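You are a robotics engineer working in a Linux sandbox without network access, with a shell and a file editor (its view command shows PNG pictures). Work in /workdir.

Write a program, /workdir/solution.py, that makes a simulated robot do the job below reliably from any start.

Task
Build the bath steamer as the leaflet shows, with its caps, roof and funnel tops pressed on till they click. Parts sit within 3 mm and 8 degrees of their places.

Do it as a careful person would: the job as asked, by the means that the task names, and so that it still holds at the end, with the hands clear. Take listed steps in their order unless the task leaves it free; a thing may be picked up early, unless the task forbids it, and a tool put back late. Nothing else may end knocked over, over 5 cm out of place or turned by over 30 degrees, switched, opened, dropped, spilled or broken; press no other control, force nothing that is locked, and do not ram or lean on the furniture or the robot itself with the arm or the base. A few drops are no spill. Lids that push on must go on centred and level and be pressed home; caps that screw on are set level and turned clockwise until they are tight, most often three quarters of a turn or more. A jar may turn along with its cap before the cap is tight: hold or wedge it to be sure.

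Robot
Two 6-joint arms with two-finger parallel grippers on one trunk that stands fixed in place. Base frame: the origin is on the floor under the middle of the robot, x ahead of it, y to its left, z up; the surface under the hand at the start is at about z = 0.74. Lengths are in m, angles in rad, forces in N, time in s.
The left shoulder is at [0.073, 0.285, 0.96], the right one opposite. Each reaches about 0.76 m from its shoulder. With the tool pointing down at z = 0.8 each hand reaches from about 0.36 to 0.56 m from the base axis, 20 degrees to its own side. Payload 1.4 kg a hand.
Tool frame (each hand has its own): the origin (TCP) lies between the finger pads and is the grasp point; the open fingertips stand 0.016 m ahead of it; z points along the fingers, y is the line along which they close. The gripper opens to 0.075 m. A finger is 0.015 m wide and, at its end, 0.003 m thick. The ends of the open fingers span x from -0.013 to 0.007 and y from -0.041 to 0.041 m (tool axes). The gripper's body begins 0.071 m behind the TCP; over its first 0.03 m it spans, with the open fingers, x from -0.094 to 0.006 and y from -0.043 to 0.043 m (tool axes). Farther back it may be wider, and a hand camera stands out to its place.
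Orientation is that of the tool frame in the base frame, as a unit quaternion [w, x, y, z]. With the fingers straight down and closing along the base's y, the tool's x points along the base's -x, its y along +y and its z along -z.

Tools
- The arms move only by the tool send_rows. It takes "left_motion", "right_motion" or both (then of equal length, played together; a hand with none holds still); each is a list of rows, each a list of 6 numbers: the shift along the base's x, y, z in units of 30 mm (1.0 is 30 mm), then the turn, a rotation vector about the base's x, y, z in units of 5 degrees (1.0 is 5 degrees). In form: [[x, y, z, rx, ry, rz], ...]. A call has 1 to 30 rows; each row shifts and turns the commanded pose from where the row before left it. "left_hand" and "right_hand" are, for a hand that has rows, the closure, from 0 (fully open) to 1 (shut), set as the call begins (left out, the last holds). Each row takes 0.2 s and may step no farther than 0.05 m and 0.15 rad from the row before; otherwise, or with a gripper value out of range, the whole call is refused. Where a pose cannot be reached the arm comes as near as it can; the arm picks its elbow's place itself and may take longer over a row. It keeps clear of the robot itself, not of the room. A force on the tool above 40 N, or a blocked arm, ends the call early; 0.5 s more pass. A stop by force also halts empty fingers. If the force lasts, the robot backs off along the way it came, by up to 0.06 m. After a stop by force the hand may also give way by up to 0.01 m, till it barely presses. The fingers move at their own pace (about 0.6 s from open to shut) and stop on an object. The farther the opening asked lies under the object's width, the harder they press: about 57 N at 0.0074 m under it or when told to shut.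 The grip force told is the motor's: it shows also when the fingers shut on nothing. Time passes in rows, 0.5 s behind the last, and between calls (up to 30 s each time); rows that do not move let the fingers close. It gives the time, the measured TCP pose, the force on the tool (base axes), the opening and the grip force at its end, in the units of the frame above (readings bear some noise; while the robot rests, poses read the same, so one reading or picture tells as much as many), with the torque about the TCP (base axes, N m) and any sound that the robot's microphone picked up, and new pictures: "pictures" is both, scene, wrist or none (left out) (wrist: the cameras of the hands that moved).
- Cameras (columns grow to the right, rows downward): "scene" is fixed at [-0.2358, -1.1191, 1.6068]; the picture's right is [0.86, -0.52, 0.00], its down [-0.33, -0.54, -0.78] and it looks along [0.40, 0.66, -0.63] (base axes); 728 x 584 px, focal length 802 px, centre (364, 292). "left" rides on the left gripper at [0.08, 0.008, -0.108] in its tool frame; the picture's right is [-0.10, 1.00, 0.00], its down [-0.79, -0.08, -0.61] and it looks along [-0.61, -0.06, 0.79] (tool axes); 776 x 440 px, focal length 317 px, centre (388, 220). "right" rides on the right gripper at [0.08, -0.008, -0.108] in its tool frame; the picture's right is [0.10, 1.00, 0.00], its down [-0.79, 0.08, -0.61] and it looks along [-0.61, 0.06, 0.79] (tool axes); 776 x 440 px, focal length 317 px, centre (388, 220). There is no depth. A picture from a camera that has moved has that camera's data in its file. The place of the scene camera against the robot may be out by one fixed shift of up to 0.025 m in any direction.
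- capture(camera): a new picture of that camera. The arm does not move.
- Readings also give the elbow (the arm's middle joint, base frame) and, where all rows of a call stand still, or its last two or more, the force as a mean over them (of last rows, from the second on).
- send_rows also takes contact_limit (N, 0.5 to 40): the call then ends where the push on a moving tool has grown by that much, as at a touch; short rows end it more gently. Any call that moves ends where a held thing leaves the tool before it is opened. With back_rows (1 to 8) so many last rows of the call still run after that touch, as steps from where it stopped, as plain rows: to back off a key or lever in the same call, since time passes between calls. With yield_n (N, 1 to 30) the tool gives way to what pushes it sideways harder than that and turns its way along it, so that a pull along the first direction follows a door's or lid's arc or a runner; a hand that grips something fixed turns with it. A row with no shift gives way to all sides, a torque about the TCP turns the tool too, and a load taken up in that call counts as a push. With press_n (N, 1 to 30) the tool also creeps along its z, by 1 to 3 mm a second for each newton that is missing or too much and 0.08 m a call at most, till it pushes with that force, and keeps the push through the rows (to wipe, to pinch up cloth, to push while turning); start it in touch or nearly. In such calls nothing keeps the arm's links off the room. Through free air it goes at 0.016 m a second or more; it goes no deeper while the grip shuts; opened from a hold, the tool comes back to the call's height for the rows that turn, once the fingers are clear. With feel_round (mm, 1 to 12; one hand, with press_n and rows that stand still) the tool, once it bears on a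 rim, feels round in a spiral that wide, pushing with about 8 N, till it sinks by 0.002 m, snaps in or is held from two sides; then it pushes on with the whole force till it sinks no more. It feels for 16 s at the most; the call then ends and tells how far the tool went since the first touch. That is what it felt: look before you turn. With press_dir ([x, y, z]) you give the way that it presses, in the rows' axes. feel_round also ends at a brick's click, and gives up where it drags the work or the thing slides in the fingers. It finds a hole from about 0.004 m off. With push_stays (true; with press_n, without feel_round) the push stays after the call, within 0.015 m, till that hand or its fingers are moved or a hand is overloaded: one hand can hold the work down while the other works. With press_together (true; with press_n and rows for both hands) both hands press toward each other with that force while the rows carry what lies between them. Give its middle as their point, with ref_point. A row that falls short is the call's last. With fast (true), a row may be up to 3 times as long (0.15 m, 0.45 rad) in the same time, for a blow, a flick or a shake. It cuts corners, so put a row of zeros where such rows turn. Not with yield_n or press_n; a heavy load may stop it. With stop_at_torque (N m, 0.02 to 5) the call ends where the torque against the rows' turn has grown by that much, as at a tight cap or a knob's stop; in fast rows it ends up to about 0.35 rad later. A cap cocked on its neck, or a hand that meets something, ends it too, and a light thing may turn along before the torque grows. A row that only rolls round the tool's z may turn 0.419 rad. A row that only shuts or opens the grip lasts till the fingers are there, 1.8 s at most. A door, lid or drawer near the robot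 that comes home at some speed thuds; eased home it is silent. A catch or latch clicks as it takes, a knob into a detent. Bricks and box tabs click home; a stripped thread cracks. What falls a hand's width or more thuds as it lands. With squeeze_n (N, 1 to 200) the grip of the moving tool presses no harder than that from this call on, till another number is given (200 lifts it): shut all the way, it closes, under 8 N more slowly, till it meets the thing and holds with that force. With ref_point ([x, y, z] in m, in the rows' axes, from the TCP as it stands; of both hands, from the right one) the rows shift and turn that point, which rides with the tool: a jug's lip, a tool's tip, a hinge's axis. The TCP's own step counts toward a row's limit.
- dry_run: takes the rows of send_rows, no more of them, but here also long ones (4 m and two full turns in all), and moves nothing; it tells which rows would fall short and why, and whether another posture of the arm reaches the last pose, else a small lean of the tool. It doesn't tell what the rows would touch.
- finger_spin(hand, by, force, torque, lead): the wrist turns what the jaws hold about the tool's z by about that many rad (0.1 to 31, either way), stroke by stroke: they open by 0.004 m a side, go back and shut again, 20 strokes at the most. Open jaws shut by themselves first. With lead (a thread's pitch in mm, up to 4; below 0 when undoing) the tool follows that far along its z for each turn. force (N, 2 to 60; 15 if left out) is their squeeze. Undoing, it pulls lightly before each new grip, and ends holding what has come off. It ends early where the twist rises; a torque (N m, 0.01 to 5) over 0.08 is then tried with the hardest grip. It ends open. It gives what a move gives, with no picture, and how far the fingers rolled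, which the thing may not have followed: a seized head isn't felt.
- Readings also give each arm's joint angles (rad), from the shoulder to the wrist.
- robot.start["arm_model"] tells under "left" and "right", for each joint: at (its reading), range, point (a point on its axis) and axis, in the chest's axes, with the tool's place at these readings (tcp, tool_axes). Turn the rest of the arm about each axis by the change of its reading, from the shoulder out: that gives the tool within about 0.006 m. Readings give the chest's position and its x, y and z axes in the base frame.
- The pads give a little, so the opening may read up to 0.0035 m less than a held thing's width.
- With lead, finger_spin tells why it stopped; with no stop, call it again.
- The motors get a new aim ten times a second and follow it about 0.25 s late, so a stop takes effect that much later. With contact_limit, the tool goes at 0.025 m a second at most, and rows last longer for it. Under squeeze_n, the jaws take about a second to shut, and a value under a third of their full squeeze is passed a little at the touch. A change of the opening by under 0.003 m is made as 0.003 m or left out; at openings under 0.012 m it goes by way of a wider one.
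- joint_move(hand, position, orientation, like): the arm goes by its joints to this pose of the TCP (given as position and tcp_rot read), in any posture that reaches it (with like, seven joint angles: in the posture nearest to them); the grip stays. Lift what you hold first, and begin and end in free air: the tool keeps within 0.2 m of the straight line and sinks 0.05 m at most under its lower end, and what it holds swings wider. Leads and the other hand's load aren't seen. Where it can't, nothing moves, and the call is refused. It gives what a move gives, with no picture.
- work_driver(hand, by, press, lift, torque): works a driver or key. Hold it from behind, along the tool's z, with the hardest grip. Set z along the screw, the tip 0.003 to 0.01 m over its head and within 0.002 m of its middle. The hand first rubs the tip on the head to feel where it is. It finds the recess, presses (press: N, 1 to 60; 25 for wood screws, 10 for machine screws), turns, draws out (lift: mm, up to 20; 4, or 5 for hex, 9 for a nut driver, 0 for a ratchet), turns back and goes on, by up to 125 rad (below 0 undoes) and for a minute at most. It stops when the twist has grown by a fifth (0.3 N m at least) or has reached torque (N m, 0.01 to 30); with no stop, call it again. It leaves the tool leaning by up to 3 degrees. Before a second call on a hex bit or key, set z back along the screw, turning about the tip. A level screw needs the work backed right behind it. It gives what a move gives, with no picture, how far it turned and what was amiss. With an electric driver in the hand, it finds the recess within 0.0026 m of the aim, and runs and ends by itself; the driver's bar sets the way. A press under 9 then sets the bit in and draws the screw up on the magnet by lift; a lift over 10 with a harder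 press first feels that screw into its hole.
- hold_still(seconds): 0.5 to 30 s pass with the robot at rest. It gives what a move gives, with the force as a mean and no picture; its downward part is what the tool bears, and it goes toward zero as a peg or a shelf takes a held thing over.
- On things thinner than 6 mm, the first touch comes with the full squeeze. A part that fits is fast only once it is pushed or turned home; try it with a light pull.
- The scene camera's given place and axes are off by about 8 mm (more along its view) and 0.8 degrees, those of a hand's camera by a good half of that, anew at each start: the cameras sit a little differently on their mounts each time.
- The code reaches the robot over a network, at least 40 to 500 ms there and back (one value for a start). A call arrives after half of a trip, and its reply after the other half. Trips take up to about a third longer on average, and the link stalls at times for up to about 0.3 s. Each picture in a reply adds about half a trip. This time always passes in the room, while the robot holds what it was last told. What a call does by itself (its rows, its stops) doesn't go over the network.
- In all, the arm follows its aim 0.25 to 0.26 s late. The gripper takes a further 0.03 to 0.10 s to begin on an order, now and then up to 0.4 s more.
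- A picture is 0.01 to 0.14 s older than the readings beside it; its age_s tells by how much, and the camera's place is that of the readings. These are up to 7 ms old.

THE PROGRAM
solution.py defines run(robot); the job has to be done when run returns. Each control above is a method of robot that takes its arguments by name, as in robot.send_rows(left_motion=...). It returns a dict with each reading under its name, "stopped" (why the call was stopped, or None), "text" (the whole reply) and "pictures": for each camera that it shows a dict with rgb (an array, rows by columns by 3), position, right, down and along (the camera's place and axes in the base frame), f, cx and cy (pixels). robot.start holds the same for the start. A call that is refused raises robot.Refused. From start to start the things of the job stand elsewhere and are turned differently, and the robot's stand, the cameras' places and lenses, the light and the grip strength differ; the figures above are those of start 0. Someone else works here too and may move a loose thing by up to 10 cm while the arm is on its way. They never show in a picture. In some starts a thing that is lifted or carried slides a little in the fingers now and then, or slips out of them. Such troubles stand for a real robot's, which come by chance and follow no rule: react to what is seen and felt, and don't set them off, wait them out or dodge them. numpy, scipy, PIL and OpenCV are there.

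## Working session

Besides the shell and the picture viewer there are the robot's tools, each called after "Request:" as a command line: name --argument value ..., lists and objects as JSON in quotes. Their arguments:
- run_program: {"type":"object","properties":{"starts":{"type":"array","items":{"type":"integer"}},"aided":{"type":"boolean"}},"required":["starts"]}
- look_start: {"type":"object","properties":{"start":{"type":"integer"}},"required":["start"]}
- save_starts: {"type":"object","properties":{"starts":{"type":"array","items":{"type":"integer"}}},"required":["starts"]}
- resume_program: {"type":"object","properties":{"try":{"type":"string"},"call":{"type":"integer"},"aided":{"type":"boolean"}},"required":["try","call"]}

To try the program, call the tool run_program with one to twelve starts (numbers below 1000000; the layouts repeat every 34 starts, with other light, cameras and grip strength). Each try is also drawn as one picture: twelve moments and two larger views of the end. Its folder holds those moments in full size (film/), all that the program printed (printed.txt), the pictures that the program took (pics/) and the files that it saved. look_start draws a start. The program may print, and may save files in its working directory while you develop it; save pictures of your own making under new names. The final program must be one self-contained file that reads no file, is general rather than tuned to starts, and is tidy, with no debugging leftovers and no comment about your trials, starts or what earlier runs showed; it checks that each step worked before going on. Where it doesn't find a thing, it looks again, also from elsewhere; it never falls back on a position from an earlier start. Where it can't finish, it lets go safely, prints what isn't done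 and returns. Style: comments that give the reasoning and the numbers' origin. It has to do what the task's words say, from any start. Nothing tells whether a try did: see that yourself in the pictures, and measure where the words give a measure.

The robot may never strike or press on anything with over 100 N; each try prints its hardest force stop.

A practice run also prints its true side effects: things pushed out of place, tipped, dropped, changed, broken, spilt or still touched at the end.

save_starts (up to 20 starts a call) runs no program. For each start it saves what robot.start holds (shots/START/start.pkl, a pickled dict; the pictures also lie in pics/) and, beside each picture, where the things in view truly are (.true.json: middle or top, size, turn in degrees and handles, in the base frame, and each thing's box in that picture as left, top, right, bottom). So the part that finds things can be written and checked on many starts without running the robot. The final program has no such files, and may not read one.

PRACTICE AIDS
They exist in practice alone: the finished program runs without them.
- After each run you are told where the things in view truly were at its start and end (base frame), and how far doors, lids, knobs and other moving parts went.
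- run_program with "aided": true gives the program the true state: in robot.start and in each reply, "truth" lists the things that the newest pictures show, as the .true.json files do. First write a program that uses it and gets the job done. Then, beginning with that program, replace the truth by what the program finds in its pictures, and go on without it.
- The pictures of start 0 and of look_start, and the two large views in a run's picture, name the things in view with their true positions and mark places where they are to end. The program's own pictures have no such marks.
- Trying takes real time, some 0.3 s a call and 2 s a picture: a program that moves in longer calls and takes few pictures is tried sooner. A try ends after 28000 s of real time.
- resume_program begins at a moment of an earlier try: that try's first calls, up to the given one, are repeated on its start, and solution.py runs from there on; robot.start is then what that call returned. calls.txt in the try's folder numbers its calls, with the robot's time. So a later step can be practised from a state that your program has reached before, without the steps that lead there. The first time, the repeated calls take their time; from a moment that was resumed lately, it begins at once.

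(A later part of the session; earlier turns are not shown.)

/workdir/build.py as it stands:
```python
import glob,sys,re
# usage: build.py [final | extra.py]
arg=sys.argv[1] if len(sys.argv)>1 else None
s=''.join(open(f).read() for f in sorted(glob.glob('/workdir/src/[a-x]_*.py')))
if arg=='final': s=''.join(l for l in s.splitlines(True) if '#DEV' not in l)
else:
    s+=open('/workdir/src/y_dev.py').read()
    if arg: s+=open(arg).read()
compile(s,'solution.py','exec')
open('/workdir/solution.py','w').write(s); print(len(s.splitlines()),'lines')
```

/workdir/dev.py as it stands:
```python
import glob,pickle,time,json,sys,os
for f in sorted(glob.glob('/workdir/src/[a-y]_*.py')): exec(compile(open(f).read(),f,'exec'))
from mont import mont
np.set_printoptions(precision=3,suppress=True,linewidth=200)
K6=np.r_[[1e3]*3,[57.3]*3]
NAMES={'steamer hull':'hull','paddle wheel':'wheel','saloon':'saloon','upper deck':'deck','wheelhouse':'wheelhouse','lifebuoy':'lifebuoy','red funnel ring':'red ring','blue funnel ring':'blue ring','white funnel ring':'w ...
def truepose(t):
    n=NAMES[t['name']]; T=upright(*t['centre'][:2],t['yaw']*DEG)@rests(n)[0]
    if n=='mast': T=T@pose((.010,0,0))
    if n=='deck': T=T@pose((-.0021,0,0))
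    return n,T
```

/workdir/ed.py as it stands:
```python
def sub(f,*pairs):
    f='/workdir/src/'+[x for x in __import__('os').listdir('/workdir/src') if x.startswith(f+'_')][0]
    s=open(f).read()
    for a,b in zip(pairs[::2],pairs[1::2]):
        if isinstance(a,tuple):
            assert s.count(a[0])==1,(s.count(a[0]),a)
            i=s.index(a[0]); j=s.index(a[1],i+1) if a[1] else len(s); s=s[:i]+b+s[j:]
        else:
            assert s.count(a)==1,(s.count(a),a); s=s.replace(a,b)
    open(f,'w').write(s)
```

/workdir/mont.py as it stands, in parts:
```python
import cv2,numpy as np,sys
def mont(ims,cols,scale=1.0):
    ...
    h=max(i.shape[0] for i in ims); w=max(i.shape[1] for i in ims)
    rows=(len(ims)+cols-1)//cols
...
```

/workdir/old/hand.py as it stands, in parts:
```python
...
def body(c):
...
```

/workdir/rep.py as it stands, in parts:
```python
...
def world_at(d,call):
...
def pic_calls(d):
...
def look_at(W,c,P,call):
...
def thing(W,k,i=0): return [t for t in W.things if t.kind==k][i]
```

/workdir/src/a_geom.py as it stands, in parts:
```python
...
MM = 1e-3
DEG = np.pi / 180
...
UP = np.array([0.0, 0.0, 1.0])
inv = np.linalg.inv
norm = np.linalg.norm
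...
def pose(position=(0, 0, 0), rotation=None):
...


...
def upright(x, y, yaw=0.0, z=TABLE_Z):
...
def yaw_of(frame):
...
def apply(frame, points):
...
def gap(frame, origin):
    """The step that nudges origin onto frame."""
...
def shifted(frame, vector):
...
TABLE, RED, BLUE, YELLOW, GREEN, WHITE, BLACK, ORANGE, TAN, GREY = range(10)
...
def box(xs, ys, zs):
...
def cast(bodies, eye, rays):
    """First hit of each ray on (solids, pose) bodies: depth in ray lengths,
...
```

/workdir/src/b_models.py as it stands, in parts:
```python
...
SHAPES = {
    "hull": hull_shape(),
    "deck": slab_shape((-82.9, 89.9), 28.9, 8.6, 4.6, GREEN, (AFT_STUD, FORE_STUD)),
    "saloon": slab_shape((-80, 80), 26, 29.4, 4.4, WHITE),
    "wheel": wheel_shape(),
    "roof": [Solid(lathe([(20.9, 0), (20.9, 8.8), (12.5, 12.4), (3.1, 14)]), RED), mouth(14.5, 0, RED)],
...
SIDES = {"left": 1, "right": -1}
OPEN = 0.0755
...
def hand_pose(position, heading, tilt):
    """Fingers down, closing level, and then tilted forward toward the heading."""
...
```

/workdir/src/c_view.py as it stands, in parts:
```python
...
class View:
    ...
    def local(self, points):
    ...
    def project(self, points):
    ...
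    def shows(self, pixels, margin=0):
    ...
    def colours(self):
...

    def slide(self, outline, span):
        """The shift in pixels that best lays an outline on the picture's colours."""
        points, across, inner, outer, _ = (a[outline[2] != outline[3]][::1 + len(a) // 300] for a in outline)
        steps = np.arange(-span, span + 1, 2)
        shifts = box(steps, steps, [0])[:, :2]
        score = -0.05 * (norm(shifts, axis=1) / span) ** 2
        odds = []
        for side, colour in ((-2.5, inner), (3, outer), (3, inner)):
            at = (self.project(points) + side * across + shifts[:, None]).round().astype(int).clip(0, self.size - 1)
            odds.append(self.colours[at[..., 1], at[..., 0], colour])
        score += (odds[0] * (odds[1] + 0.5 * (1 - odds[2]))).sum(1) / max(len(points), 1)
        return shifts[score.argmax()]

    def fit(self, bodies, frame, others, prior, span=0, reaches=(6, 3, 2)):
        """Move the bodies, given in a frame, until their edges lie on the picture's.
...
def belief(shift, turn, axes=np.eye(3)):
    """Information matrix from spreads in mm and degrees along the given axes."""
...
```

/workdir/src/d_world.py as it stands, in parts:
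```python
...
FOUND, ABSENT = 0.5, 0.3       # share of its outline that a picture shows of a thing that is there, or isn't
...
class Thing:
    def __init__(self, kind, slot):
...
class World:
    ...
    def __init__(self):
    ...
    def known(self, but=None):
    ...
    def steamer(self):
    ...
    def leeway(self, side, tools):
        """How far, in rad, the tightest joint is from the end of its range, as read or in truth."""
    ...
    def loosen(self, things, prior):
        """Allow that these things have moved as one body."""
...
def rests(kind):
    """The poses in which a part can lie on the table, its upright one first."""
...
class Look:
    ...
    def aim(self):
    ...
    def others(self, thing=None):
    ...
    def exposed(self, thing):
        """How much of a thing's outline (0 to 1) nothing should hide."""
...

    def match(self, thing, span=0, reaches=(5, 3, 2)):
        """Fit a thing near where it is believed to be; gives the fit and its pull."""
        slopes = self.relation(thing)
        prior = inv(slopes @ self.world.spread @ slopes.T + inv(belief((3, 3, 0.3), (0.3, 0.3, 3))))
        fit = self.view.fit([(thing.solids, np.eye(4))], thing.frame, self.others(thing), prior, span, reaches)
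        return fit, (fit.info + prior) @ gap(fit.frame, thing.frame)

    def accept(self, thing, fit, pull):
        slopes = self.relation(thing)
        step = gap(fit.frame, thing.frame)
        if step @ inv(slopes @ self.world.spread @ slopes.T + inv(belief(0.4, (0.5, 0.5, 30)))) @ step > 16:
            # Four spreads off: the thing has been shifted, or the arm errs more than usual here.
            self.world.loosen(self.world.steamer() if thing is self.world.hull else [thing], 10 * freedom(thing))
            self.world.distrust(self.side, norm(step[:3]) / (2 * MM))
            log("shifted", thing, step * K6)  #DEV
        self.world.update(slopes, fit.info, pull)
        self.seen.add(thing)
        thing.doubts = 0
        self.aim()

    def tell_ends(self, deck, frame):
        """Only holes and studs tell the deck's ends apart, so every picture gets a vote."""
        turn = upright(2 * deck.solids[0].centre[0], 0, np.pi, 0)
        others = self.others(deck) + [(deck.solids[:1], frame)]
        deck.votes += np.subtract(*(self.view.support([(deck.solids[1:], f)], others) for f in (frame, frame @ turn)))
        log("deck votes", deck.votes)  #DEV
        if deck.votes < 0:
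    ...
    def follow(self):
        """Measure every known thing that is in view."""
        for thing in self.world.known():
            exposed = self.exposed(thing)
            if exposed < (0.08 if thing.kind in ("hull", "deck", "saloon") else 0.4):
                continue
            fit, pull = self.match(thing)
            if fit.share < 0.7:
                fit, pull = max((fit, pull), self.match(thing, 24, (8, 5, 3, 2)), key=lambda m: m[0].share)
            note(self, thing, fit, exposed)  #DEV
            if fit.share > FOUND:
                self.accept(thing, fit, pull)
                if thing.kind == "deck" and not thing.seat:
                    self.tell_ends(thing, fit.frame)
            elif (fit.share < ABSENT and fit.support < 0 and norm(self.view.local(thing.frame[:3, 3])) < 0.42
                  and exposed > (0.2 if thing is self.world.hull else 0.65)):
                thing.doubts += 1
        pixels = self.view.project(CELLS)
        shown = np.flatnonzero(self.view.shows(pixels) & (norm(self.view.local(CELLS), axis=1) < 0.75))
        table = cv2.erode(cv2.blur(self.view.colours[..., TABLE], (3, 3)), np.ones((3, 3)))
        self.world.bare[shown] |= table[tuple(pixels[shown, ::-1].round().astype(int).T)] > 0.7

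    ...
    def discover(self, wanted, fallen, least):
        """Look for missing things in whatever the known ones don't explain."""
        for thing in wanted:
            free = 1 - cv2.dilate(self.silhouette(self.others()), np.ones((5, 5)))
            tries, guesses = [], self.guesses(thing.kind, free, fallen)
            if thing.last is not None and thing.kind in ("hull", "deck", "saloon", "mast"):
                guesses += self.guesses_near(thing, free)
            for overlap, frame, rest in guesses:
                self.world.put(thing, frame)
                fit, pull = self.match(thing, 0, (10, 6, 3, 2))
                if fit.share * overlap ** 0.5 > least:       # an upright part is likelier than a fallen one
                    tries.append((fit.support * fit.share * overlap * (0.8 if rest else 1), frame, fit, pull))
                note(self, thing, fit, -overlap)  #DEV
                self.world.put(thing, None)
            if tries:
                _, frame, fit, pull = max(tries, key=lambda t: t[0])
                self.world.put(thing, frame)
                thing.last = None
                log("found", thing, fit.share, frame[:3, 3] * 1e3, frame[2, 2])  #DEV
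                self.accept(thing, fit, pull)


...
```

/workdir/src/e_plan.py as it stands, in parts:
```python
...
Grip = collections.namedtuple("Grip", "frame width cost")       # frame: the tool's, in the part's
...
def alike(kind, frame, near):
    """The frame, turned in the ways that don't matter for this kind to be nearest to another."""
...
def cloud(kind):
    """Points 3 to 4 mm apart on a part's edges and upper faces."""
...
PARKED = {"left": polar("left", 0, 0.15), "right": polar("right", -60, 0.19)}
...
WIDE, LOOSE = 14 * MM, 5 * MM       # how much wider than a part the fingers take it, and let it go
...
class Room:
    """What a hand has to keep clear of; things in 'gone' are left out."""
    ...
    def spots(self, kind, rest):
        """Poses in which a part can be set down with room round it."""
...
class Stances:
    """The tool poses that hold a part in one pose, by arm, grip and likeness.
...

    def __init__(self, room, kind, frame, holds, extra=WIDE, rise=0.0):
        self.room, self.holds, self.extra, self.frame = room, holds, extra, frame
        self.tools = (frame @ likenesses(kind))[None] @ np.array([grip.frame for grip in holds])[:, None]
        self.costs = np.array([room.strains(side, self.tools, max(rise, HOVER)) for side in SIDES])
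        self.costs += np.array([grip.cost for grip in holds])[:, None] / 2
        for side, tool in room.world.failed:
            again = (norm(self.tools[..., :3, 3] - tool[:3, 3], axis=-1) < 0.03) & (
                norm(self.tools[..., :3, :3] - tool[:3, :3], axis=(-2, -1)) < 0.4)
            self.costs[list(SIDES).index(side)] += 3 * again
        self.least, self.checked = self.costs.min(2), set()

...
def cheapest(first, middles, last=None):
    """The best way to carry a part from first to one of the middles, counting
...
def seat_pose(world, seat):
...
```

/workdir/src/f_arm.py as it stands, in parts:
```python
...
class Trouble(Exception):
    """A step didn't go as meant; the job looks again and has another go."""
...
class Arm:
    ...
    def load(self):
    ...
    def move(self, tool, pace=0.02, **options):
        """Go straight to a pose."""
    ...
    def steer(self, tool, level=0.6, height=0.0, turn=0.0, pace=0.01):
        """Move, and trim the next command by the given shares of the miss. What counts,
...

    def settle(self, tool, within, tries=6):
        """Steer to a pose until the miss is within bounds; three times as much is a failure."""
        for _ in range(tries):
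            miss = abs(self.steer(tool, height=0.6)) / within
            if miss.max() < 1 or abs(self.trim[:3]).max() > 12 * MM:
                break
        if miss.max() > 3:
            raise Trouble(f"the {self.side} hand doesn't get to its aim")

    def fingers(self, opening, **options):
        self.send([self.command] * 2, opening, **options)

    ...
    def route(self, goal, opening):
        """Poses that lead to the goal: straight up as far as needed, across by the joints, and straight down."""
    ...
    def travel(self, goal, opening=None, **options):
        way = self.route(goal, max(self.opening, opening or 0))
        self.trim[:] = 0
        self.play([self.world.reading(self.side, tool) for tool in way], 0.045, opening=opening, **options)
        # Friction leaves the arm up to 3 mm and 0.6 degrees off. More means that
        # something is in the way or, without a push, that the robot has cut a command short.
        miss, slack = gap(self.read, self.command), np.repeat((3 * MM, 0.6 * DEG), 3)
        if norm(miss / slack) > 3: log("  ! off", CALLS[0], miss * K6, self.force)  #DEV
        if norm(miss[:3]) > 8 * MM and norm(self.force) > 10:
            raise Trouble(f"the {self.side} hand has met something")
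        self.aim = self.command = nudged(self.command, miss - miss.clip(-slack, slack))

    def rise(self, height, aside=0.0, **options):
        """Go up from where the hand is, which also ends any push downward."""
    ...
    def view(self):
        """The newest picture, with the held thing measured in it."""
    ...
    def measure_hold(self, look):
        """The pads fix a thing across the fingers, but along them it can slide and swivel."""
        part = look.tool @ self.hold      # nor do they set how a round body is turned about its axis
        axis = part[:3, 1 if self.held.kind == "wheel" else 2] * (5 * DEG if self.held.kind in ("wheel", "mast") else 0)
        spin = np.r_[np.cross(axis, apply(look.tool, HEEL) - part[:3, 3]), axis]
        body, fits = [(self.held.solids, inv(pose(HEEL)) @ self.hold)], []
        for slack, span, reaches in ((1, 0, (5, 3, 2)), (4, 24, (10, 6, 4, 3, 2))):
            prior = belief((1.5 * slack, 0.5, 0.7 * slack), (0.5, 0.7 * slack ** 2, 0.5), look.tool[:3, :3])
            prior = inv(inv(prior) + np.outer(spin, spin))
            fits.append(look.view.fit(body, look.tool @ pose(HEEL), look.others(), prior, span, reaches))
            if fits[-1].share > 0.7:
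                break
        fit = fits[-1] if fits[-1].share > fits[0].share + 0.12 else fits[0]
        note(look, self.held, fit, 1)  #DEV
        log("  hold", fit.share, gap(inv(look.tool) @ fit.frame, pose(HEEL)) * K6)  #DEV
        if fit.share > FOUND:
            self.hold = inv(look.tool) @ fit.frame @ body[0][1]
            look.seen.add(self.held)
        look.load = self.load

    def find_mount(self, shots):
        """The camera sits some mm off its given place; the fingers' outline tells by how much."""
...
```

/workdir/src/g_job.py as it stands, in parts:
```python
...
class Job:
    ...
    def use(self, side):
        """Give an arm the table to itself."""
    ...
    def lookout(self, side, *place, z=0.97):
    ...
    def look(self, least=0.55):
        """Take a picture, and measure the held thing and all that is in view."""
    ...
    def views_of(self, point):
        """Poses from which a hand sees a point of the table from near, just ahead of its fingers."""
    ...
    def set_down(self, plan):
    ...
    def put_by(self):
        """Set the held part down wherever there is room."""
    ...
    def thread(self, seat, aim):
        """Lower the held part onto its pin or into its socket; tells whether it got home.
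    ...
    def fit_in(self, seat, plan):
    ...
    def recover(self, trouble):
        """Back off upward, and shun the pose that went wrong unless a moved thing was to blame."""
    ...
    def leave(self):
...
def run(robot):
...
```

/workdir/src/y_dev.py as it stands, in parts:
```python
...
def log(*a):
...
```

```bash
cd /workdir && cat src/g_job.py rep.py
```

```text
# ---------------------------------------------------------------- the job

# Views that between them cover the table: swing, radius, twist and tilt as for polar().
SURVEY = {"left": ((-45, 0.2), (-55, 0.33), (-25, 0.33), (3, 0.3, 20), (3, 0.4, 20, 5),
                   (2, 0.48, 10, 20), (-15, 0.5, 0, 22), (-38, 0.5, 0, 22)),
          "right": ((0, 0.17), (-55, 0.33), (-15, 0.33), (40, 0.28), (25, 0.36),
                    (25, 0.5, 0, 22), (0, 0.49, 0, 22), (-28, 0.5, 0, 22))}


CAPTIVE = ("wheel", "saloon", "deck", "red ring", "blue ring", "white ring")     # can't be knocked out of their seats
# Sideways offsets (mm) for further tries at a pin or socket, along and across the
# fingers' heading. The camera judges least well along it.
PROBES = ((0, 0), (0, 0), (1.6, 0), (-1.6, 0), (0, 1.4), (0, -1.4), (3.2, 0), (-3.2, 0))


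class Job:
    def __init__(self, robot):
        self.world = World()
        self.arms = {side: Arm(robot, self.world, side) for side in SIDES}
        self.arm = None        # the one that is at work
        self.tried = None      # the arm and the pose that it is making for
        self.troubles = (Trouble, robot.Refused)

    def use(self, side):
        """Give an arm the table to itself."""
        if self.arm and self.arm.side != side:
            self.arm.travel(PARKED[self.arm.side])
        self.arm = self.arms[side]
        return self.arm

    # ---- looking

    def missing(self):
        return [thing for thing in self.world.things
                if thing.frame is None and not thing.seat and all(thing is not arm.held for arm in self.arms.values())]

    def lookout(self, side, *place, z=0.97):
        return self.arms[side].raised(polar(side, *place, z=z - 0.1), 0.1)

    def survey(self):
        world, shots = self.world, []
        for side in ("right", "left"):
            arm = self.arms[side]
            first = (arm.picture, arm.opening)
            arm.travel(PARKED[side], 0.03, pictures="wrist")
            arm.find_mount([first, (arm.picture, arm.opening)])
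            shots += [(arm, *first), (arm, arm.picture, arm.opening)]
        for side in ("right", "left"):
            arm = self.use(side)
            for place in SURVEY[side]:
                arm.travel(self.lookout(side, *place), OPEN, pictures="wrist")
                shots.append((arm, arm.picture, arm.opening))
        # The first pass starts from readings that are degrees off; the second one doesn't.
        for least in (0.65, 0.5):
            world.start_over()
            for arm, picture, opening in shots:
                self.take_in(Look(world, arm.side, picture, arm.mount, opening), False, least)
        log("missing", self.missing())  #DEV

    def take_in(self, look, fallen, least):
        look.follow()
        for thing in self.world.known():
            if thing.doubts > 1 and not thing.seat:
                self.world.lose(thing)
        look.discover(self.missing(), fallen, least)

    def look(self, least=0.55):
        """Take a picture, and measure the held thing and all that is in view."""
        look = self.arm.view()
        self.take_in(look, True, least)
        shown(look)  #DEV
        return look

    def views_of(self, point):
        """Poses from which a hand sees a point of the table from near, just ahead of its fingers."""
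        room, views = Room(self.world), []
        for twist, back in ((0, 0.04), (50, 0.0), (-50, 0.0), (0, 0.14)):
            for side in sorted(SIDES, key=lambda side: norm(point - shoulder(side)) - 0.1 * (side == self.arm.side)):
                x, y, _ = point - shoulder(side)
                tool = polar(side, np.arctan2(y, x) / DEG, np.clip(np.hypot(x, y) - back, 0.17, 0.58), twist, z=0.87)
                tool = self.arms[side].raised(tool, 0.05)
                if self.world.leeway(side, tool) > 0 and room.clearance(side, tool, OPEN) > 0.015:
                    views.append((side, tool))
                    break
        return views

    def search(self, thing, rounds):
        """Look for a thing, first where it was, then all over the table and again from other places."""
        where = np.array([0.35, 0, TABLE_Z]) if thing.last is None else thing.last[:3, 3]
        for swing, z, least in ((0, 0.97, 0.55), (-8, 0.93, 0.45))[:rounds]:
            near = [] if thing.last is None else self.views_of(where)
            views = [(side, self.lookout(side, place[0] + swing, *place[1:], z=z))
                     for side in SIDES for place in SURVEY[side]]
            while views and thing.frame is None:
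                views.sort(key=lambda view: norm(view[1][:2, 3] - where[:2]) + 0.15 * (view[0] != self.arm.side))
                side, tool = (near or views).pop(0)
                arm = self.use(side)
                arm.travel(tool, None if arm.held else OPEN, pictures="wrist")
                self.look(least)
        return thing.frame is not None

    def approach(self, thing, goal, opening=None):
        """Travel to a pose by a thing, making sure on the way and there that it hasn't been moved."""
        planned = thing.frame
        for height in (0.05, 0):
            self.arm.travel(self.arm.raised(goal(), height) if height else goal(), opening, pictures="wrist")
            self.look()
            if thing.frame is not None and not height and thing.doubts and not thing.seat:
                self.world.lose(thing)
            if thing.frame is None or (
                    abs(gap(alike(thing.kind, thing.frame, planned), planned)) > np.repeat((0.012, 0.2), 3)).any():
                raise Moved(f"the {thing} isn't where it was")
            if self.world.hull.frame is None:
                raise Moved("the hull isn't where it was")

    # ---- handling

    @staticmethod
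    def sidestep(thing, frame, tool, width):
        step = way_out(thing.kind, inv(frame) @ tool, width) if frame[2, 2] > 0.9 else None
        return np.zeros(3) if step is None else step

    def reach(self, thing, plan):
        """Bring the open fingers to a grip on a thing; gives the thing's frame as the grip means it."""
        arm = self.use(plan.side)

        def part():
            return alike(thing.kind, thing.frame, plan.pick @ inv(plan.grip.frame))

        top = apply(thing.frame, cloud(thing.kind))[:, 2].max()
        rise = UP * np.clip(top + 0.012 - apply(plan.pick, HEEL)[2], 0.015, HOVER)
        rise += part()[:3, :3] @ self.sidestep(thing, part(), plan.pick, plan.grip.width)
        self.tried = (plan.side, plan.pick)
        self.approach(thing, lambda: shifted(part() @ plan.grip.frame, rise), min(plan.grip.width + WIDE, OPEN))
        arm.steer(shifted(part() @ plan.grip.frame, rise * (1 - 0.008 / rise[2])), height=0.6)
        arm.settle(part() @ plan.grip.frame, 0.9 * MM)
        log("  at", gap(arm.tool, part() @ plan.grip.frame) * K6, arm.force)  #DEV
        return part()

    def grasp(self, thing, plan):
        part, arm = self.reach(thing, plan), self.arm
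        arm.fingers(0)
        log("  width", arm.opening * 1e3, plan.grip.width * 1e3, arm.force)  #DEV
        if abs(arm.opening - plan.grip.width) > 4 * MM:
            arm.fingers(plan.grip.width + WIDE)
            raise Trouble(f"the fingers missed the {thing}")
        # Closing centres the part between the fingers and leaves the rest of the miss.
        miss = (inv(arm.tool) @ part @ plan.grip.frame)[:3, 3] * (1, 0, 1)
        return pose(miss) @ inv(plan.grip.frame)

    def pick(self, thing, plan):
        hold, arm = self.grasp(thing, plan), self.arm
        arm.held, arm.hold, arm.width = thing, hold, arm.opening
        self.world.put(thing, None)
        self.tried = (plan.side, plan.place)
        arm.rise(0.025)

    def let_go(self, frame, seat=None):
        """Take the push off the held part, which now rests in that pose, open, and draw the fingers off it."""
        arm, thing = self.arm, self.arm.held
        thing.seat, arm.held = seat, None
        thing.berth = seat and inv(self.world.hull.frame) @ frame
        self.world.put(thing, frame)
        thing.votes = 50.0
        arm.rise(0)
        arm.fingers(max(arm.width + LOOSE + MM, 13 * MM))
        top = apply(frame, cloud(thing.kind))[:, 2].max()
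        step = frame[:3, :3] @ self.sidestep(thing, frame, arm.tool, arm.width)
        if top - apply(arm.tool, HEEL)[2] > HOVER:
            arm.rise(HOVER, step)
        arm.rise(max(top + 0.015 - apply(arm.tool, HEEL)[2], 0.025), pictures="wrist")
        self.look()
        log("  sits", gap(thing.frame, frame) * K6 if thing.frame is not None else None, thing.doubts)  #DEV

    def holder(self, frame, near):
        """The tool pose that puts the held part in a pose, as it now lies in the fingers."""
        arm = self.arm
        return alike(arm.held.kind, frame, near @ arm.hold) @ inv(arm.hold)

    def check_hold(self, tool):
        arm = self.arm
        if self.world.leeway(arm.side, tool) < -0.05 or (
                Room(self.world).clearance(arm.side, tool, arm.width + 2 * MM) < -1.5 * MM):
            raise Trouble(f"the {arm.held} lies too far askew in the fingers")

    def set_down(self, plan):
        arm, frame = self.arm, plan.place @ inv(plan.grip.frame)
        arm.travel(shifted(self.holder(frame, plan.place), UP * 0.02), pictures="wrist")
        self.look()
        if Room(self.world).spare(arm.held.kind, frame) < CELL:
            raise Moved("something else is in that place")
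        for height in (10, 3, 0, -2, -4, -6):
            miss = arm.steer(shifted(self.holder(frame, plan.place), UP * height * MM), 0.5, 0.6 * (height > 5))
            if miss[2] > 2 * MM and height < 0:
                break
        self.let_go(frame)

    def put_by(self):
        """Set the held part down wherever there is room."""
        arm, room = self.arm, Room(self.world)
        kind, hold = arm.held.kind, [Grip(inv(arm.hold), arm.width, 0)]
        for rest, lift in itertools.product(rests(kind), (0, 5 * MM, 12 * MM)):
            plan = cheapest(None, [Stances(room, kind, shifted(spot, UP * lift), hold) for spot in room.spots(kind, rest)])
            if plan.cost < np.inf:
                return self.set_down(plan._replace(place=shifted(plan.place, -UP * lift)))
        raise Trouble(f"there is no place for the {kind}")

    def thread(self, seat, aim):
        """Lower the held part onto its pin or into its socket; tells whether it got home.

        The arm gives about 1 mm for 2 N, so a part that stays 4.5 mm behind its aim is resting on something.
        """
        arm, clicks = self.arm, self.arm.clicks
        arm.settle(aim(seat.entry + 3.5), np.array([0.7, 0.7, 1.5]) * MM)
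        end = 0 if seat.click else -3
        heights = [h for h in seat.entry - np.array([-1, 1.5, 4, 7]) if h > end + 1] + [5] * (seat.entry > 16) + [end]
        for height in heights:
            # Once the part is guided, steering against the guide would only push the steamer about.
            miss = arm.steer(aim(height), 0.5 * (height > seat.entry - 3), pace=0.007) / MM
            log("  h", float(height), miss, arm.force)  #DEV
            if miss[2] > (8 if seat.click else 4.5):
                break
        # A push fit takes 10 to 20 N. The arm bends under that, the more so the more the hand
        # is tilted, and is steered to keep the part in its place and level.
        trim = arm.trim
        while seat.click and arm.clicks == clicks and arm.force[2] < 30 and miss[2] < (34 if height + miss[2] < 4 else 12):
            height -= 2
            miss = arm.steer(aim(height), 0.5, turn=0.6, pace=0.005) / MM
            log("  p", float(height), miss, arm.force, gap(arm.tool, aim(height))[3:] / DEG)  #DEV
        arm.trim = trim
        return arm.clicks > clicks if seat.click else height + miss[2] < 3

    def fit_in(self, seat, plan):
        world, arm = self.world, self.arm

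        def aim(height, offset=(0, 0)):
            tool = self.holder(seat_pose(world, seat), plan.place)
            across = tool[:3, 1]
            return shifted(tool, (UP * height + np.cross(across, UP) * offset[0] + across * offset[1]) * MM)

        self.approach(world.hull, lambda: aim(seat.entry + 10))
        for offset in PROBES:
            self.check_hold(aim(0))
            home = self.thread(seat, functools.partial(aim, offset=offset))
            # The steamer stands loose, so every touch may have shifted it a little.
            world.loosen(world.steamer(), belief((1, 1, 0.05), (0.05, 0.05, 0.5)))
            if home:
                return self.let_go(aim(0) @ arm.hold, seat)
            log("  JAM", CALLS[0])  #DEV
            arm.move(aim(seat.entry + 8), 0.008, pictures="wrist")
            if world.hull not in self.look().seen:
                raise Moved("the hull isn't where it was")
        raise Trouble(f"the {seat.kind} doesn't go home")

    def slide(self, thing, plan):
        """Move a thing over the table: the steamer held in the fingers, a part under their tips."""
        towed = thing is self.world.hull
        start = (self.grasp if towed else self.reach)(thing, plan)
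        arm, down = self.arm, -UP * (0 if towed else 8 * MM)
        first = arm.tool
        arm.move(shifted(first, down), 0.003)
        log("  press", gap(arm.tool, first) * K6, arm.force)  #DEV
        step = gap(plan.place @ inv(plan.grip.frame), plan.pick @ inv(plan.grip.frame))
        way = [nudged(thing.frame, step * share) @ inv(thing.frame) @ first for share in np.linspace(0.1, 1, 10)]
        arm.play([self.world.reading(arm.side, shifted(tool, down)) for tool in way], 0.008)
        log("  slid", gap(arm.tool, way[-1]) * K6, arm.force)  #DEV
        votes = thing.votes
        self.world.put(thing, nudged(thing.frame, step))
        thing.votes = votes
        arm.fingers(plan.grip.width + WIDE)
        arm.rise(HOVER, pictures="wrist")
        if thing not in self.look().seen and thing.frame is not None:
            self.world.lose(thing)

    # ---- the order of things

    def advance(self, seats):
        """Make the next move toward filling the first of these seats."""
        world, seat = self.world, seats[0]
        parts = [thing for thing in world.known() if thing.kind == seat.kind and not thing.seat]
        for arm in self.arms.values():
            if arm.held and world.hull.frame is not None:
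                self.use(arm.side)
                return self.put_by()
        for thing in self.missing():
            needed = thing is world.hull or (thing.kind == seat.kind and not parts)
            # A thing that has gone astray could be in the hand's way, so it is looked for at once.
            if needed or thing.last is not None:
                found = self.search(thing, 2 if needed else 1)
                if needed and not found:
                    raise Trouble(f"the {thing} can't be found")
                thing.last = None
                return None
        plan = towing(world, seats)
        if plan.cost < np.inf:
            return self.slide(world.hull, plan)
        plan, direct, thing = min(((*carrying(world, thing, seat), thing) for thing in parts), key=lambda o: o[0].cost)
        log(seat.kind, plan.side, plan.cost, direct, "call", CALLS[0], tilts_of(plan))  #DEV
        if plan.cost == np.inf:
            access = cheapest(None, [seat_stances(Room(world, parts), seat)])
            blocked = (functools.partial(seat_stances, seat=seat) if access.cost == np.inf else
                       functools.partial(Stances, kind=thing.kind, frame=thing.frame, holds=grips(thing.kind)))
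            wanted, direct = thing, False
            thing, plan = clearing(world, wanted, blocked)
            log("CLEAR", thing, plan.cost)  #DEV
            if not thing:
                plan = fetching(world, wanted) if access.cost < np.inf else NO_PLAN
                log("FETCH", plan.cost)  #DEV
                if plan.cost == np.inf:
                    world.lose(wanted)      # so that it is looked at afresh, from near
                    raise Trouble(f"neither arm can bring the {wanted} to its place")
                return self.slide(wanted, plan)
        self.pick(thing, plan)
        return self.fit_in(seat, plan) if direct else self.set_down(plan)

    def recover(self, trouble):
        """Back off upward, and shun the pose that went wrong unless a moved thing was to blame."""
        log("TROUBLE", CALLS[0], trouble)  #DEV
        if self.tried and not isinstance(trouble, Moved):
            self.world.failed.append(self.tried)
        with contextlib.suppress(*self.troubles):
            self.arm.rise(0.03 * (self.arm.tool[2, 3] < 0.93), pictures="wrist")
            self.look()

    def left_to_do(self):
        return [seat for seat in STEPS if not any(thing.seat is seat for thing in self.world.things)]

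    def build(self):
        tries = collections.Counter()
        while self.left_to_do():
            seats, self.tried = self.left_to_do(), None
            tries[seats[0]] += 1
            if tries[seats[0]] > 10:
                return
            checkpoint(self)  #DEV
            try:
                self.advance(seats)
            except self.troubles as trouble:
                self.recover(trouble)

    def leave(self):
        with contextlib.suppress(*self.troubles):
            if self.arm.held:
                self.put_by()
            self.arm.travel(PARKED[self.arm.side])


def run(robot):
    job = Job(robot)
    job.survey()
    job.build()
    job.leave()
    if job.left_to_do():
        print("Not done:", ", ".join(seat.kind for seat in job.left_to_do()))
from dev import *
from PIL import Image
def world_at(d,call):
    cs=sorted(f for f in glob.glob(d+'/c[0-9]*.pkl') if int(f[-8:-4])<=call); c=pickle.load(open(cs[-1],'rb'))
    W=World(); restore(W,c); return W,c
def pic_calls(d):
    out={}; n=0
    for l in open(d+'/calls.txt'):
        pass
    S=pickle.load(open(d+'/sent.pkl','rb'))
    js=[(f,json.load(open(f))) for f in sorted(glob.glob(d+'/pics/*.json')) if 'true' not in f and 'scene' not in f]
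    k=0
    for s in S:
        if s['opt'].get('pictures')=='wrist':
            p=(s['read']@MOUNTS[s['side']])[:3,3]
            for j in range(k,len(js)):
                if s['side'] in js[j][0] and norm(np.array(js[j][1]['position'])-p)<1e-3:
                    out[s['n']]=(js[j][0],js[j][1],s); k=j+1; break
    return out
def look_at(W,c,P,call):
    f,j,s=P[call]; pic=dict(j); pic['rgb']=np.array(Image.open(f[:-5]+'.png').convert('RGB'))
    return Look(W,s['side'],pic,c['arms'][s['side']][0],s['w'])
def thing(W,k,i=0): return [t for t in W.things if t.kind==k][i]
```

```bash
cd /workdir && cp -r src src_bak3 && cat > /tmp/e1.py <<'EOF'
from ed import sub
sub('f',
('    def settle(self','    def fingers('),
'''    def settle(self, tool, within, way=UP):
        """Come down on a pose in three steps, trimming the aim. A joint that reverses sticks and then
        jumps, so a miss is not steered out on the spot: the hand goes up and comes down once more."""
        for slack in (1, 1.5, 2, 3.5):
            for height in (6, 3, 0):
                miss = self.steer(shifted(tool, way * height * MM), 0.6, 0.5)
            if norm(miss[:2]) < within * slack and abs(miss[2]) < 1.3 * MM * slack:
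                return
            log("  resettle", miss * 1e3, self.force)  #DEV
            if abs(self.trim[:3]).max() > 14 * MM:
                break
            self.move(shifted(tool, way * 11 * MM), 0.01)
        raise Trouble(f"the {self.side} hand doesn't get to its aim")

''',
'''        way = self.route(goal, max(self.opening, opening or 0))
''',
'''        if self.world.leeway(self.side, goal) < -0.2:
            raise Trouble(f"the {self.side} arm doesn't reach that far")
        way = self.route(goal, max(self.opening, opening or 0))
''',
'''            self.hold = inv(look.tool) @ fit.frame @ body[0][1]
            look.seen.add(self.held)
''',
'''            self.hold = inv(look.tool) @ fit.frame @ body[0][1]
            look.seen.add(self.held)
            if self.held.kind == "mast":
                self.hold = self.hold @ upright(0, 0, look.view.pennant(look.tool @ self.hold, look.others()), 0)
''')
sub('e',
'''    def __init__(self, room, kind, frame, holds, extra=WIDE, rise=0.0):''',
'''    def __init__(self, room, kind, frame, holds, extra=WIDE, rise=0.0, sides=tuple(SIDES)):''',
'''        self.costs += np.array([grip.cost for grip in holds])[:, None] / 2
''',
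'''        self.costs += np.array([grip.cost for grip in holds])[:, None] / 2
        self.costs[[side not in sides for side in SIDES]] = np.inf
''')
sub('c',
'''    def slide(self, outline, span):''',
'''    def pennant(self, frame, others):
        """The turn about its pole that lays a mast's pennant on the picture's red;
        0 unless that explains some 25 pixels and a third more than it does now."""
        yaws, cell = np.arange(0, 360, 4) * DEG, 2.0
        cloth = box(np.arange(-32, -5, cell), [0], np.arange(74, 93, cell)) * MM
        cloth = cloth[(cloth @ SHAPES["mast"][2].planes[:, :3].T + SHAPES["mast"][2].planes[:, 3]).max(1) < 0]
        frames = frame @ np.array([upright(0, 0, yaw, 0) for yaw in yaws])
        points, eye = np.array([apply(turned, cloth) for turned in frames]), self.frame[:3, 3]
        depth, _, behind, _ = cast(others + [(SHAPES["mast"][:2], frame)], eye, (points - eye).reshape(-1, 3))
        pixels, away = self.project(points), self.local(points)[..., 2].clip(0.02)
        telling = ((depth > 1) & (behind != RED)).reshape(len(yaws), -1) & self.shows(pixels)
        area = abs(((points - eye) * frames[:, None, :3, 1]).sum(2)) * (cell * MM * self.f) ** 2 / away ** 3
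        red = cv2.remap(self.colours[..., RED], pixels.astype(np.float32), None, cv2.INTER_LINEAR)
        score = ((red - 0.35) * area * telling).sum(1)
        log("  pennant", float(score[0]), float(score.max()), int(4 * score.argmax()))  #DEV
        return yaws[score.argmax()] * (score.max() > max(1.33 * score[0], score[0] + 25, 12))

    def slide(self, outline, span):''')
sub('d',
'''        self.seen.add(thing)
        thing.doubts = 0
        self.aim()
''',
'''        self.seen.add(thing)
        thing.doubts = 0
        # The pole fits however the mast is turned, so its pennant is looked for all round.
        turn = thing.kind == "mast" and self.view.pennant(fit.frame, self.others(thing))
        if turn:
            thing.frame = thing.frame @ upright(0, 0, turn + yaw_of(inv(thing.frame) @ fit.frame), 0)
            self.world.loosen([thing], belief(0.01, (0.01, 0.01, 15), thing.frame[:3, :3]))
            log("TURNED", turn / DEG)  #DEV
        self.aim()
''')
sub('g',
'''CAPTIVE = ("wheel", "saloon", "deck", "red ring", "blue ring", "white ring")     # can't be knocked out of their seats
''',
'''STANDING = ("mast", "lifebuoy", "sailor", "captain")     # nothing holds these in their seats
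''',
'''                arm.travel(self.lookout(side, *place), OPEN, pictures="wrist")
                shots.append((arm, arm.picture, arm.opening))
''',
'''                with contextlib.suppress(*self.troubles):
                    arm.travel(self.lookout(side, *place), OPEN, pictures="wrist")
                    shots.append((arm, arm.picture, arm.opening))
''',
'''        arm.steer(shifted(part() @ plan.grip.frame, rise * (1 - 0.008 / rise[2])), height=0.6)
        arm.settle(part() @ plan.grip.frame, 0.9 * MM)
''',
'''        arm.steer(shifted(part() @ plan.grip.frame, rise * (1 - 0.006 / rise[2])), height=0.6)
        arm.settle(part() @ plan.grip.frame, 1.2 * MM, rise / rise[2])
''',
'''        arm, frame = self.arm, plan.place @ inv(plan.grip.frame)
''',
'''        arm, frame = self.arm, plan.place @ inv(plan.grip.frame)
        self.tried = (plan.side, plan.place)
''',
('    def put_by(self','    def thread('),
'''    def put_by(self):
        """Set the held part down wherever there is room: so that it rests if possible, or else as it hangs."""
        arm, room = self.arm, Room(self.world)
        kind, hold = arm.held.kind, [Grip(inv(arm.hold), arm.width, 0)]
        hanging = pose(rotation=(hand_pose(UP, 0, 10 * DEG) @ arm.hold)[:3, :3])
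        hanging[2, 3] = -apply(hanging, cloud(kind))[:, 2].min()
        for rest, lift in itertools.product(rests(kind) + [hanging], (0, 5 * MM, 12 * MM)):
            plan = cheapest(None, [Stances(room, kind, shifted(spot, UP * lift), hold, sides=[arm.side])
                                   for spot in room.spots(kind, rest)])
            if plan.cost < np.inf:
                return self.set_down(plan._replace(place=shifted(plan.place, -UP * lift)))
        raise Trouble(f"there is no place for the {kind}")

''',
'''        arm.settle(aim(seat.entry + 3.5), np.array([0.7, 0.7, 1.5]) * MM)
''',
'''        arm.settle(aim(seat.entry + 3), 0.9 * MM)
''',
'''lambda: aim(seat.entry + 10))''','''lambda: aim(seat.entry + 12))''',
'''arm.move(aim(seat.entry + 8), 0.008''','''arm.move(aim(seat.entry + 13), 0.008''',
'''    def slide(self, thing, plan):''',
'''    def inspect(self, place):
        """Look from near at the parts that just stand in their seats round a place. One that is off
        by more than two thirds of what the task allows counts as loose again, and so is set anew."""
        world = self.world
        parts = [thing for thing in world.steamer() if thing.kind in STANDING and norm(thing.frame[:3, 3] - place) < 0.06]
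        for part in parts:
            world.loosen([part], belief((1, 1, 2), (2.5, 2.5, 8)))
        for side, tool in self.views_of(place)[:3]:
            self.use(side).travel(tool, OPEN, pictures="wrist")
            self.look()
        for part in set(parts) & set(world.known()):
            due = seat_pose(world, part.seat)
            miss = gap(alike(part.kind, part.frame, due), due)
            log("inspect", part, miss * K6, part.doubts)  #DEV
            if (part.doubts > 1 or norm(miss[:3]) > 2.2 * MM or norm(miss[3:]) > 5 * DEG) and self.resets[part] < 2:
                self.resets[part] += 1
                part.seat = None

    def slide(self, thing, plan):''',
'''        self.troubles = (Trouble''','''        self.resets = collections.Counter()
        self.troubles = (Trouble''',
'''        return self.fit_in(seat, plan) if direct else self.set_down(plan)
''',
'''        if not direct:
            return self.set_down(plan)
        self.fit_in(seat, plan)
        return self.inspect(thing.frame[:3, 3]) if thing.kind in STANDING and thing.frame is not None else None
''',
('    def leave(self','def run('),
'''    def leave(self):
        """Set down what is still held, and draw the hand away."""
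        for _ in range(4):
            try:
                if self.arm.held:
                    self.put_by()
                return self.arm.travel(PARKED[self.arm.side])
            except self.troubles as trouble:
                self.recover(trouble)


''')
EOF
python3 /tmp/e1.py 2>&1 || PYTHONPATH=/workdir python3 /tmp/e1.py; python3 build.py; cat dev.py; grep -n -E "^mast|^lifebuoy" runs/020_start5/log.txt runs/020_start23/log.txt
```

```text
1985 lines
import glob,pickle,time,json,sys,os
for f in sorted(glob.glob('/workdir/src/[a-y]_*.py')): exec(compile(open(f).read(),f,'exec'))
from mont import mont
np.set_printoptions(precision=3,suppress=True,linewidth=200)
K6=np.r_[[1e3]*3,[57.3]*3]
NAMES={'steamer hull':'hull','paddle wheel':'wheel','saloon':'saloon','upper deck':'deck','wheelhouse':'wheelhouse','lifebuoy':'lifebuoy','red funnel ring':'red ring','blue funnel ring':'blue ring','white funnel ring':'white ring','toy captain':'captain','toy sailor':'sailor','mast':'mast','bearing cap':'cap','wheelhouse roof':'roof','funnel top':'funnel top'}
def truepose(t):
    n=NAMES[t['name']]; T=upright(*t['centre'][:2],t['yaw']*DEG)@rests(n)[0]
    if n=='mast': T=T@pose((.010,0,0))
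    if n=='deck': T=T@pose((-.0021,0,0))
    return n,T
runs/020_start5/log.txt:310:mast right 1.06 True call 429 [0, 0]
runs/020_start5/log.txt:326:lifebuoy right 2.68 True call 449 [8, 8]
runs/020_start5/log.txt:332:lifebuoy right 2.79 True call 457 [15, 15]
runs/020_start23/log.txt:325:mast right 6.59 True call 411 [54, 54]
runs/020_start23/log.txt:331:mast right 8.47 True call 421 [63, 63]
runs/020_start23/log.txt:336:mast right 8.10 True call 425 [58, 58]
runs/020_start23/log.txt:351:lifebuoy right 3.85 True call 449 [21, 22]
```

```bash
cd /workdir && cat > t_pen.py <<'EOF'
from rep import *
import dev
d=sys.argv[1]; a,b=int(sys.argv[2]),int(sys.argv[3])
P=pic_calls(d)
W,c=world_at(d,a)
m=thing(W,'mast')
print('start yaw',yaw_of(m.frame)/DEG, 'hull',yaw_of(W.hull.frame)/DEG)
for call in sorted(P):
    if a<=call<=b:
        L=look_at(W,c,P,call)
        for t in [W.hull,m]:
            x=L.exposed(t)
            if x>.3:
                fit,pull=L.match(t)
                if fit.share<.7: fit,pull=max((fit,pull),L.match(t,24,(8,5,3,2)),key=lambda m:m[0].share)
                if fit.share>.5: t0=time.time(); L.accept(t,fit,pull)
                if t is m: print(call,'share %.2f'%fit.share,'yaw %.1f'%(yaw_of(m.frame)/DEG),'sd %.1f'%(np.sqrt(W.spread[m.slot,m.slot][5,5])/DEG))
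EOF
python3 t_pen.py runs/020_start5 20 433 2>&1 | tail -40; python3 - <<'EOF'
import json,glob
for s in (5,23):
    for f in glob.glob(f'/workdir/shots/{s}/pics/*scene*.true.json'):
        j=json.load(open(f)); 
        for t in (j if isinstance(j,list) else j.get('things')):
            if t['name'] in('mast','steamer hull'): print(s,t['name'],t['centre'],t['yaw'])
EOF
```

```text
start yaw 5.922824068857433 hull 162.92249046712865
161 share 0.44 yaw 6.0 sd 2.3
162 share 0.44 yaw 6.0 sd 2.3
177 share 0.46 yaw 6.0 sd 2.3
186 share 0.46 yaw 6.0 sd 2.3
187 share 0.46 yaw 6.0 sd 2.3
202 share 0.47 yaw 6.0 sd 2.3
204 share 0.49 yaw 6.0 sd 2.3
205 share 0.47 yaw 6.0 sd 2.3
225 share 0.39 yaw 6.0 sd 2.3
226 share 0.40 yaw 6.0 sd 2.3
327 share 0.46 yaw 6.0 sd 2.3
  pennant -66.47 403.14 168
TURNED 168.00
328 share 0.65 yaw 174.8 sd 15.2
  pennant 209.70 209.70 0
339 share 0.79 yaw 173.3 sd 1.1
  pennant 308.38 308.38 0
340 share 0.83 yaw 172.8 sd 0.9
  pennant 501.67 501.67 0
341 share 0.80 yaw 171.6 sd 0.8
  pennant 148.77 148.77 0
394 share 0.84 yaw 171.8 sd 0.8
  pennant 226.01 226.01 0
395 share 0.81 yaw 171.8 sd 0.8
  pennant 152.35 152.35 0
406 share 0.83 yaw 171.8 sd 0.8
  pennant 88.20 88.20 0
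415 share 0.82 yaw 171.8 sd 0.8
  pennant 110.54 110.54 0
416 share 0.83 yaw 171.8 sd 0.8
  pennant 102.94 102.94 0
429 share 0.83 yaw 171.8 sd 0.8
  pennant 1.22 1.67 4
430 share 0.73 yaw 172.1 sd 0.8
  pennant 0.61 0.61 0
431 share 0.72 yaw 172.7 sd 0.7
5 steamer hull [0.473, -0.176, 0.806] 163.0
5 mast [0.47, -0.403, 0.788] 175.0
23 steamer hull [0.614, -0.051, 0.806] -69.0
23 mast [0.765, -0.331, 0.788] -104.0
```

```bash
cd /workdir && cat > /tmp/e2.py <<'EOF'
from ed import sub
sub('d',
('        # The pole fits however','        self.aim()\n\n    def tell_ends'),'',
'''        return fit, (fit.info + prior) @ gap(fit.frame, thing.frame)
''',
'''        # The pole fits however the mast is turned, so its pennant is looked for all round.
        turn = again and thing.kind == "mast" and fit.share > ABSENT and self.view.pennant(fit.frame, self.others(thing))
        if turn:
            log("TURNED", turn / DEG)  #DEV
            thing.frame = thing.frame @ upright(0, 0, turn + yaw_of(inv(thing.frame) @ fit.frame), 0)
            self.world.loosen([thing], belief(0.01, (0.01, 0.01, 10), thing.frame[:3, :3]))
            return self.match(thing, span, reaches, False)
        return fit, (fit.info + prior) @ gap(fit.frame, thing.frame)
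''',
'def match(self, thing, span=0, reaches=(5, 3, 2)):','def match(self, thing, span=0, reaches=(5, 3, 2), again=True):',
'(0.8 if rest else 1), frame, fit, pull))','(0.8 if rest else 1), thing.frame, fit, pull))',
'''            fit, pull = self.match(thing)
            if fit.share < 0.7:
                fit, pull = max((fit, pull), self.match(thing, 24, (8, 5, 3, 2)), key=lambda m: m[0].share)
''',
'''            fit, pull = self.match(thing)
            if fit.share < 0.7:
                fit, pull = max((fit, pull), self.match(thing, 24, (8, 5, 3, 2), False), key=lambda m: m[0].share)
''')
sub('c','''        log("  pennant", float(score[0]), float(score.max()), int(4 * score.argmax()))  #DEV
''','')
EOF
PYTHONPATH=/workdir python3 /tmp/e2.py; sed -i 's/L.match(t,24,(8,5,3,2))/L.match(t,24,(8,5,3,2),False)/' t_pen.py; python3 t_pen.py runs/020_start5 20 433 2>&1 | head -8;  python3 t_pen.py runs/020_start23 20 428 2>&1 | tail -20; sed -n 325,352p runs/020_start23/log.txt | cut -c1-150
```

```text
start yaw 5.922824068857433 hull 162.92249046712865
TURNED 168.00
161 share 0.83 yaw 173.1 sd 2.0
162 share 0.81 yaw 172.5 sd 1.6
177 share 0.78 yaw 171.3 sd 1.4
186 share 0.82 yaw 172.1 sd 1.1
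187 share 0.83 yaw 172.4 sd 1.0
202 share 0.82 yaw 172.2 sd 0.9
133 share 0.39 yaw -106.2 sd 1.4
141 share 0.34 yaw -106.2 sd 1.4
142 share 0.00 yaw -106.2 sd 1.4
153 share 0.48 yaw -106.2 sd 1.4
shifted hull [ 2.319 -4.136 -1.167 -0.27  -0.27  -2.362]
263 share 0.63 yaw -106.1 sd 1.3
264 share 0.47 yaw -106.2 sd 1.3
284 share 0.57 yaw -106.2 sd 1.3
285 share 0.47 yaw -106.2 sd 1.3
386 share 0.60 yaw -106.1 sd 1.3
412 share 0.63 yaw -107.2 sd 1.2
421 share 0.28 yaw -107.2 sd 1.2
422 share 0.20 yaw -107.2 sd 1.2
423 share 0.39 yaw -107.2 sd 1.2
424 share 0.48 yaw -107.2 sd 1.2
shifted mast [ 8.607  9.731  1.464 -0.014 -0.091 -0.671]
425 share 0.53 yaw -108.7 sd 4.6
426 share 0.57 yaw -111.9 sd 3.7
TURNED 56.00
427 share 0.46 yaw -57.9 sd 10.7
mast right 6.59 True call 411 [54, 54]
shifted mast [ 4.  -1.3 -0.8 -0.3  0.  -2.8]
  look 413 mast:0.40
TROUBLE 420 the right hand doesn't get to its aim
shifted sailor [ 2.  -1.2  2.1  0.1 -0.6 -2.3]
  look 421 mast:0.28 sailor:0.52
mast right 8.47 True call 421 [63, 63]
  look 423 mast:0.39
lost mast
TROUBLE 423 the mast isn't where it was
found mast 0.76 [ 773.9 -341.1  740. ] 1.00
mast right 8.10 True call 425 [58, 58]
  look 427 mast:0.48
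  at [ 0.1 -0.2  0.2 -0.  -0.3 -0.4] [-1.4 -0.3 -0.5]
  width 5.70 6.40 [ 1.9  0.2 -0.2]
  hold 0.12 [-0.7 -0.3 -0.1 -0.2  0.1  0.1]
  look 436 mast:0.12
  hold 0.23 [-0.9  0.  -0.  -0.1  0.  -0.1]
shifted wheelhouse [-1.4 -3.2 -0.   0.1 -0.  -3. ]
  look 437 mast:0.23
  h 10.10 [-0.3 -0.4  0.3] [0.2 1.  1.3]
  h 7.60 [ 0.1 -0.3 -0.4] [ 0.7 -0.1  1.8]
  h 5.10 [-0.2  0.6 -0.2] [0.2 0.1 1.5]
  h 2.10 [-0.   0.9  0.2] [ 0.7 -1.   1.2]
  h -3.00 [1.7 0.6 1.4] [-2.8 -1.2  2.4]
  sits [ 1.8  1.3 -0.4 -0.1  0.1 -8.8] 0
lifebuoy right 3.85 True call 449 [21, 22]
  look 450 mast:0.53
```

```bash
cd /workdir && python3 mont.py /tmp/m.jpg 2 0.55 runs/020_start23/l04{13,21,24,27,36,37}.jpg
```

```text
(no output)
```

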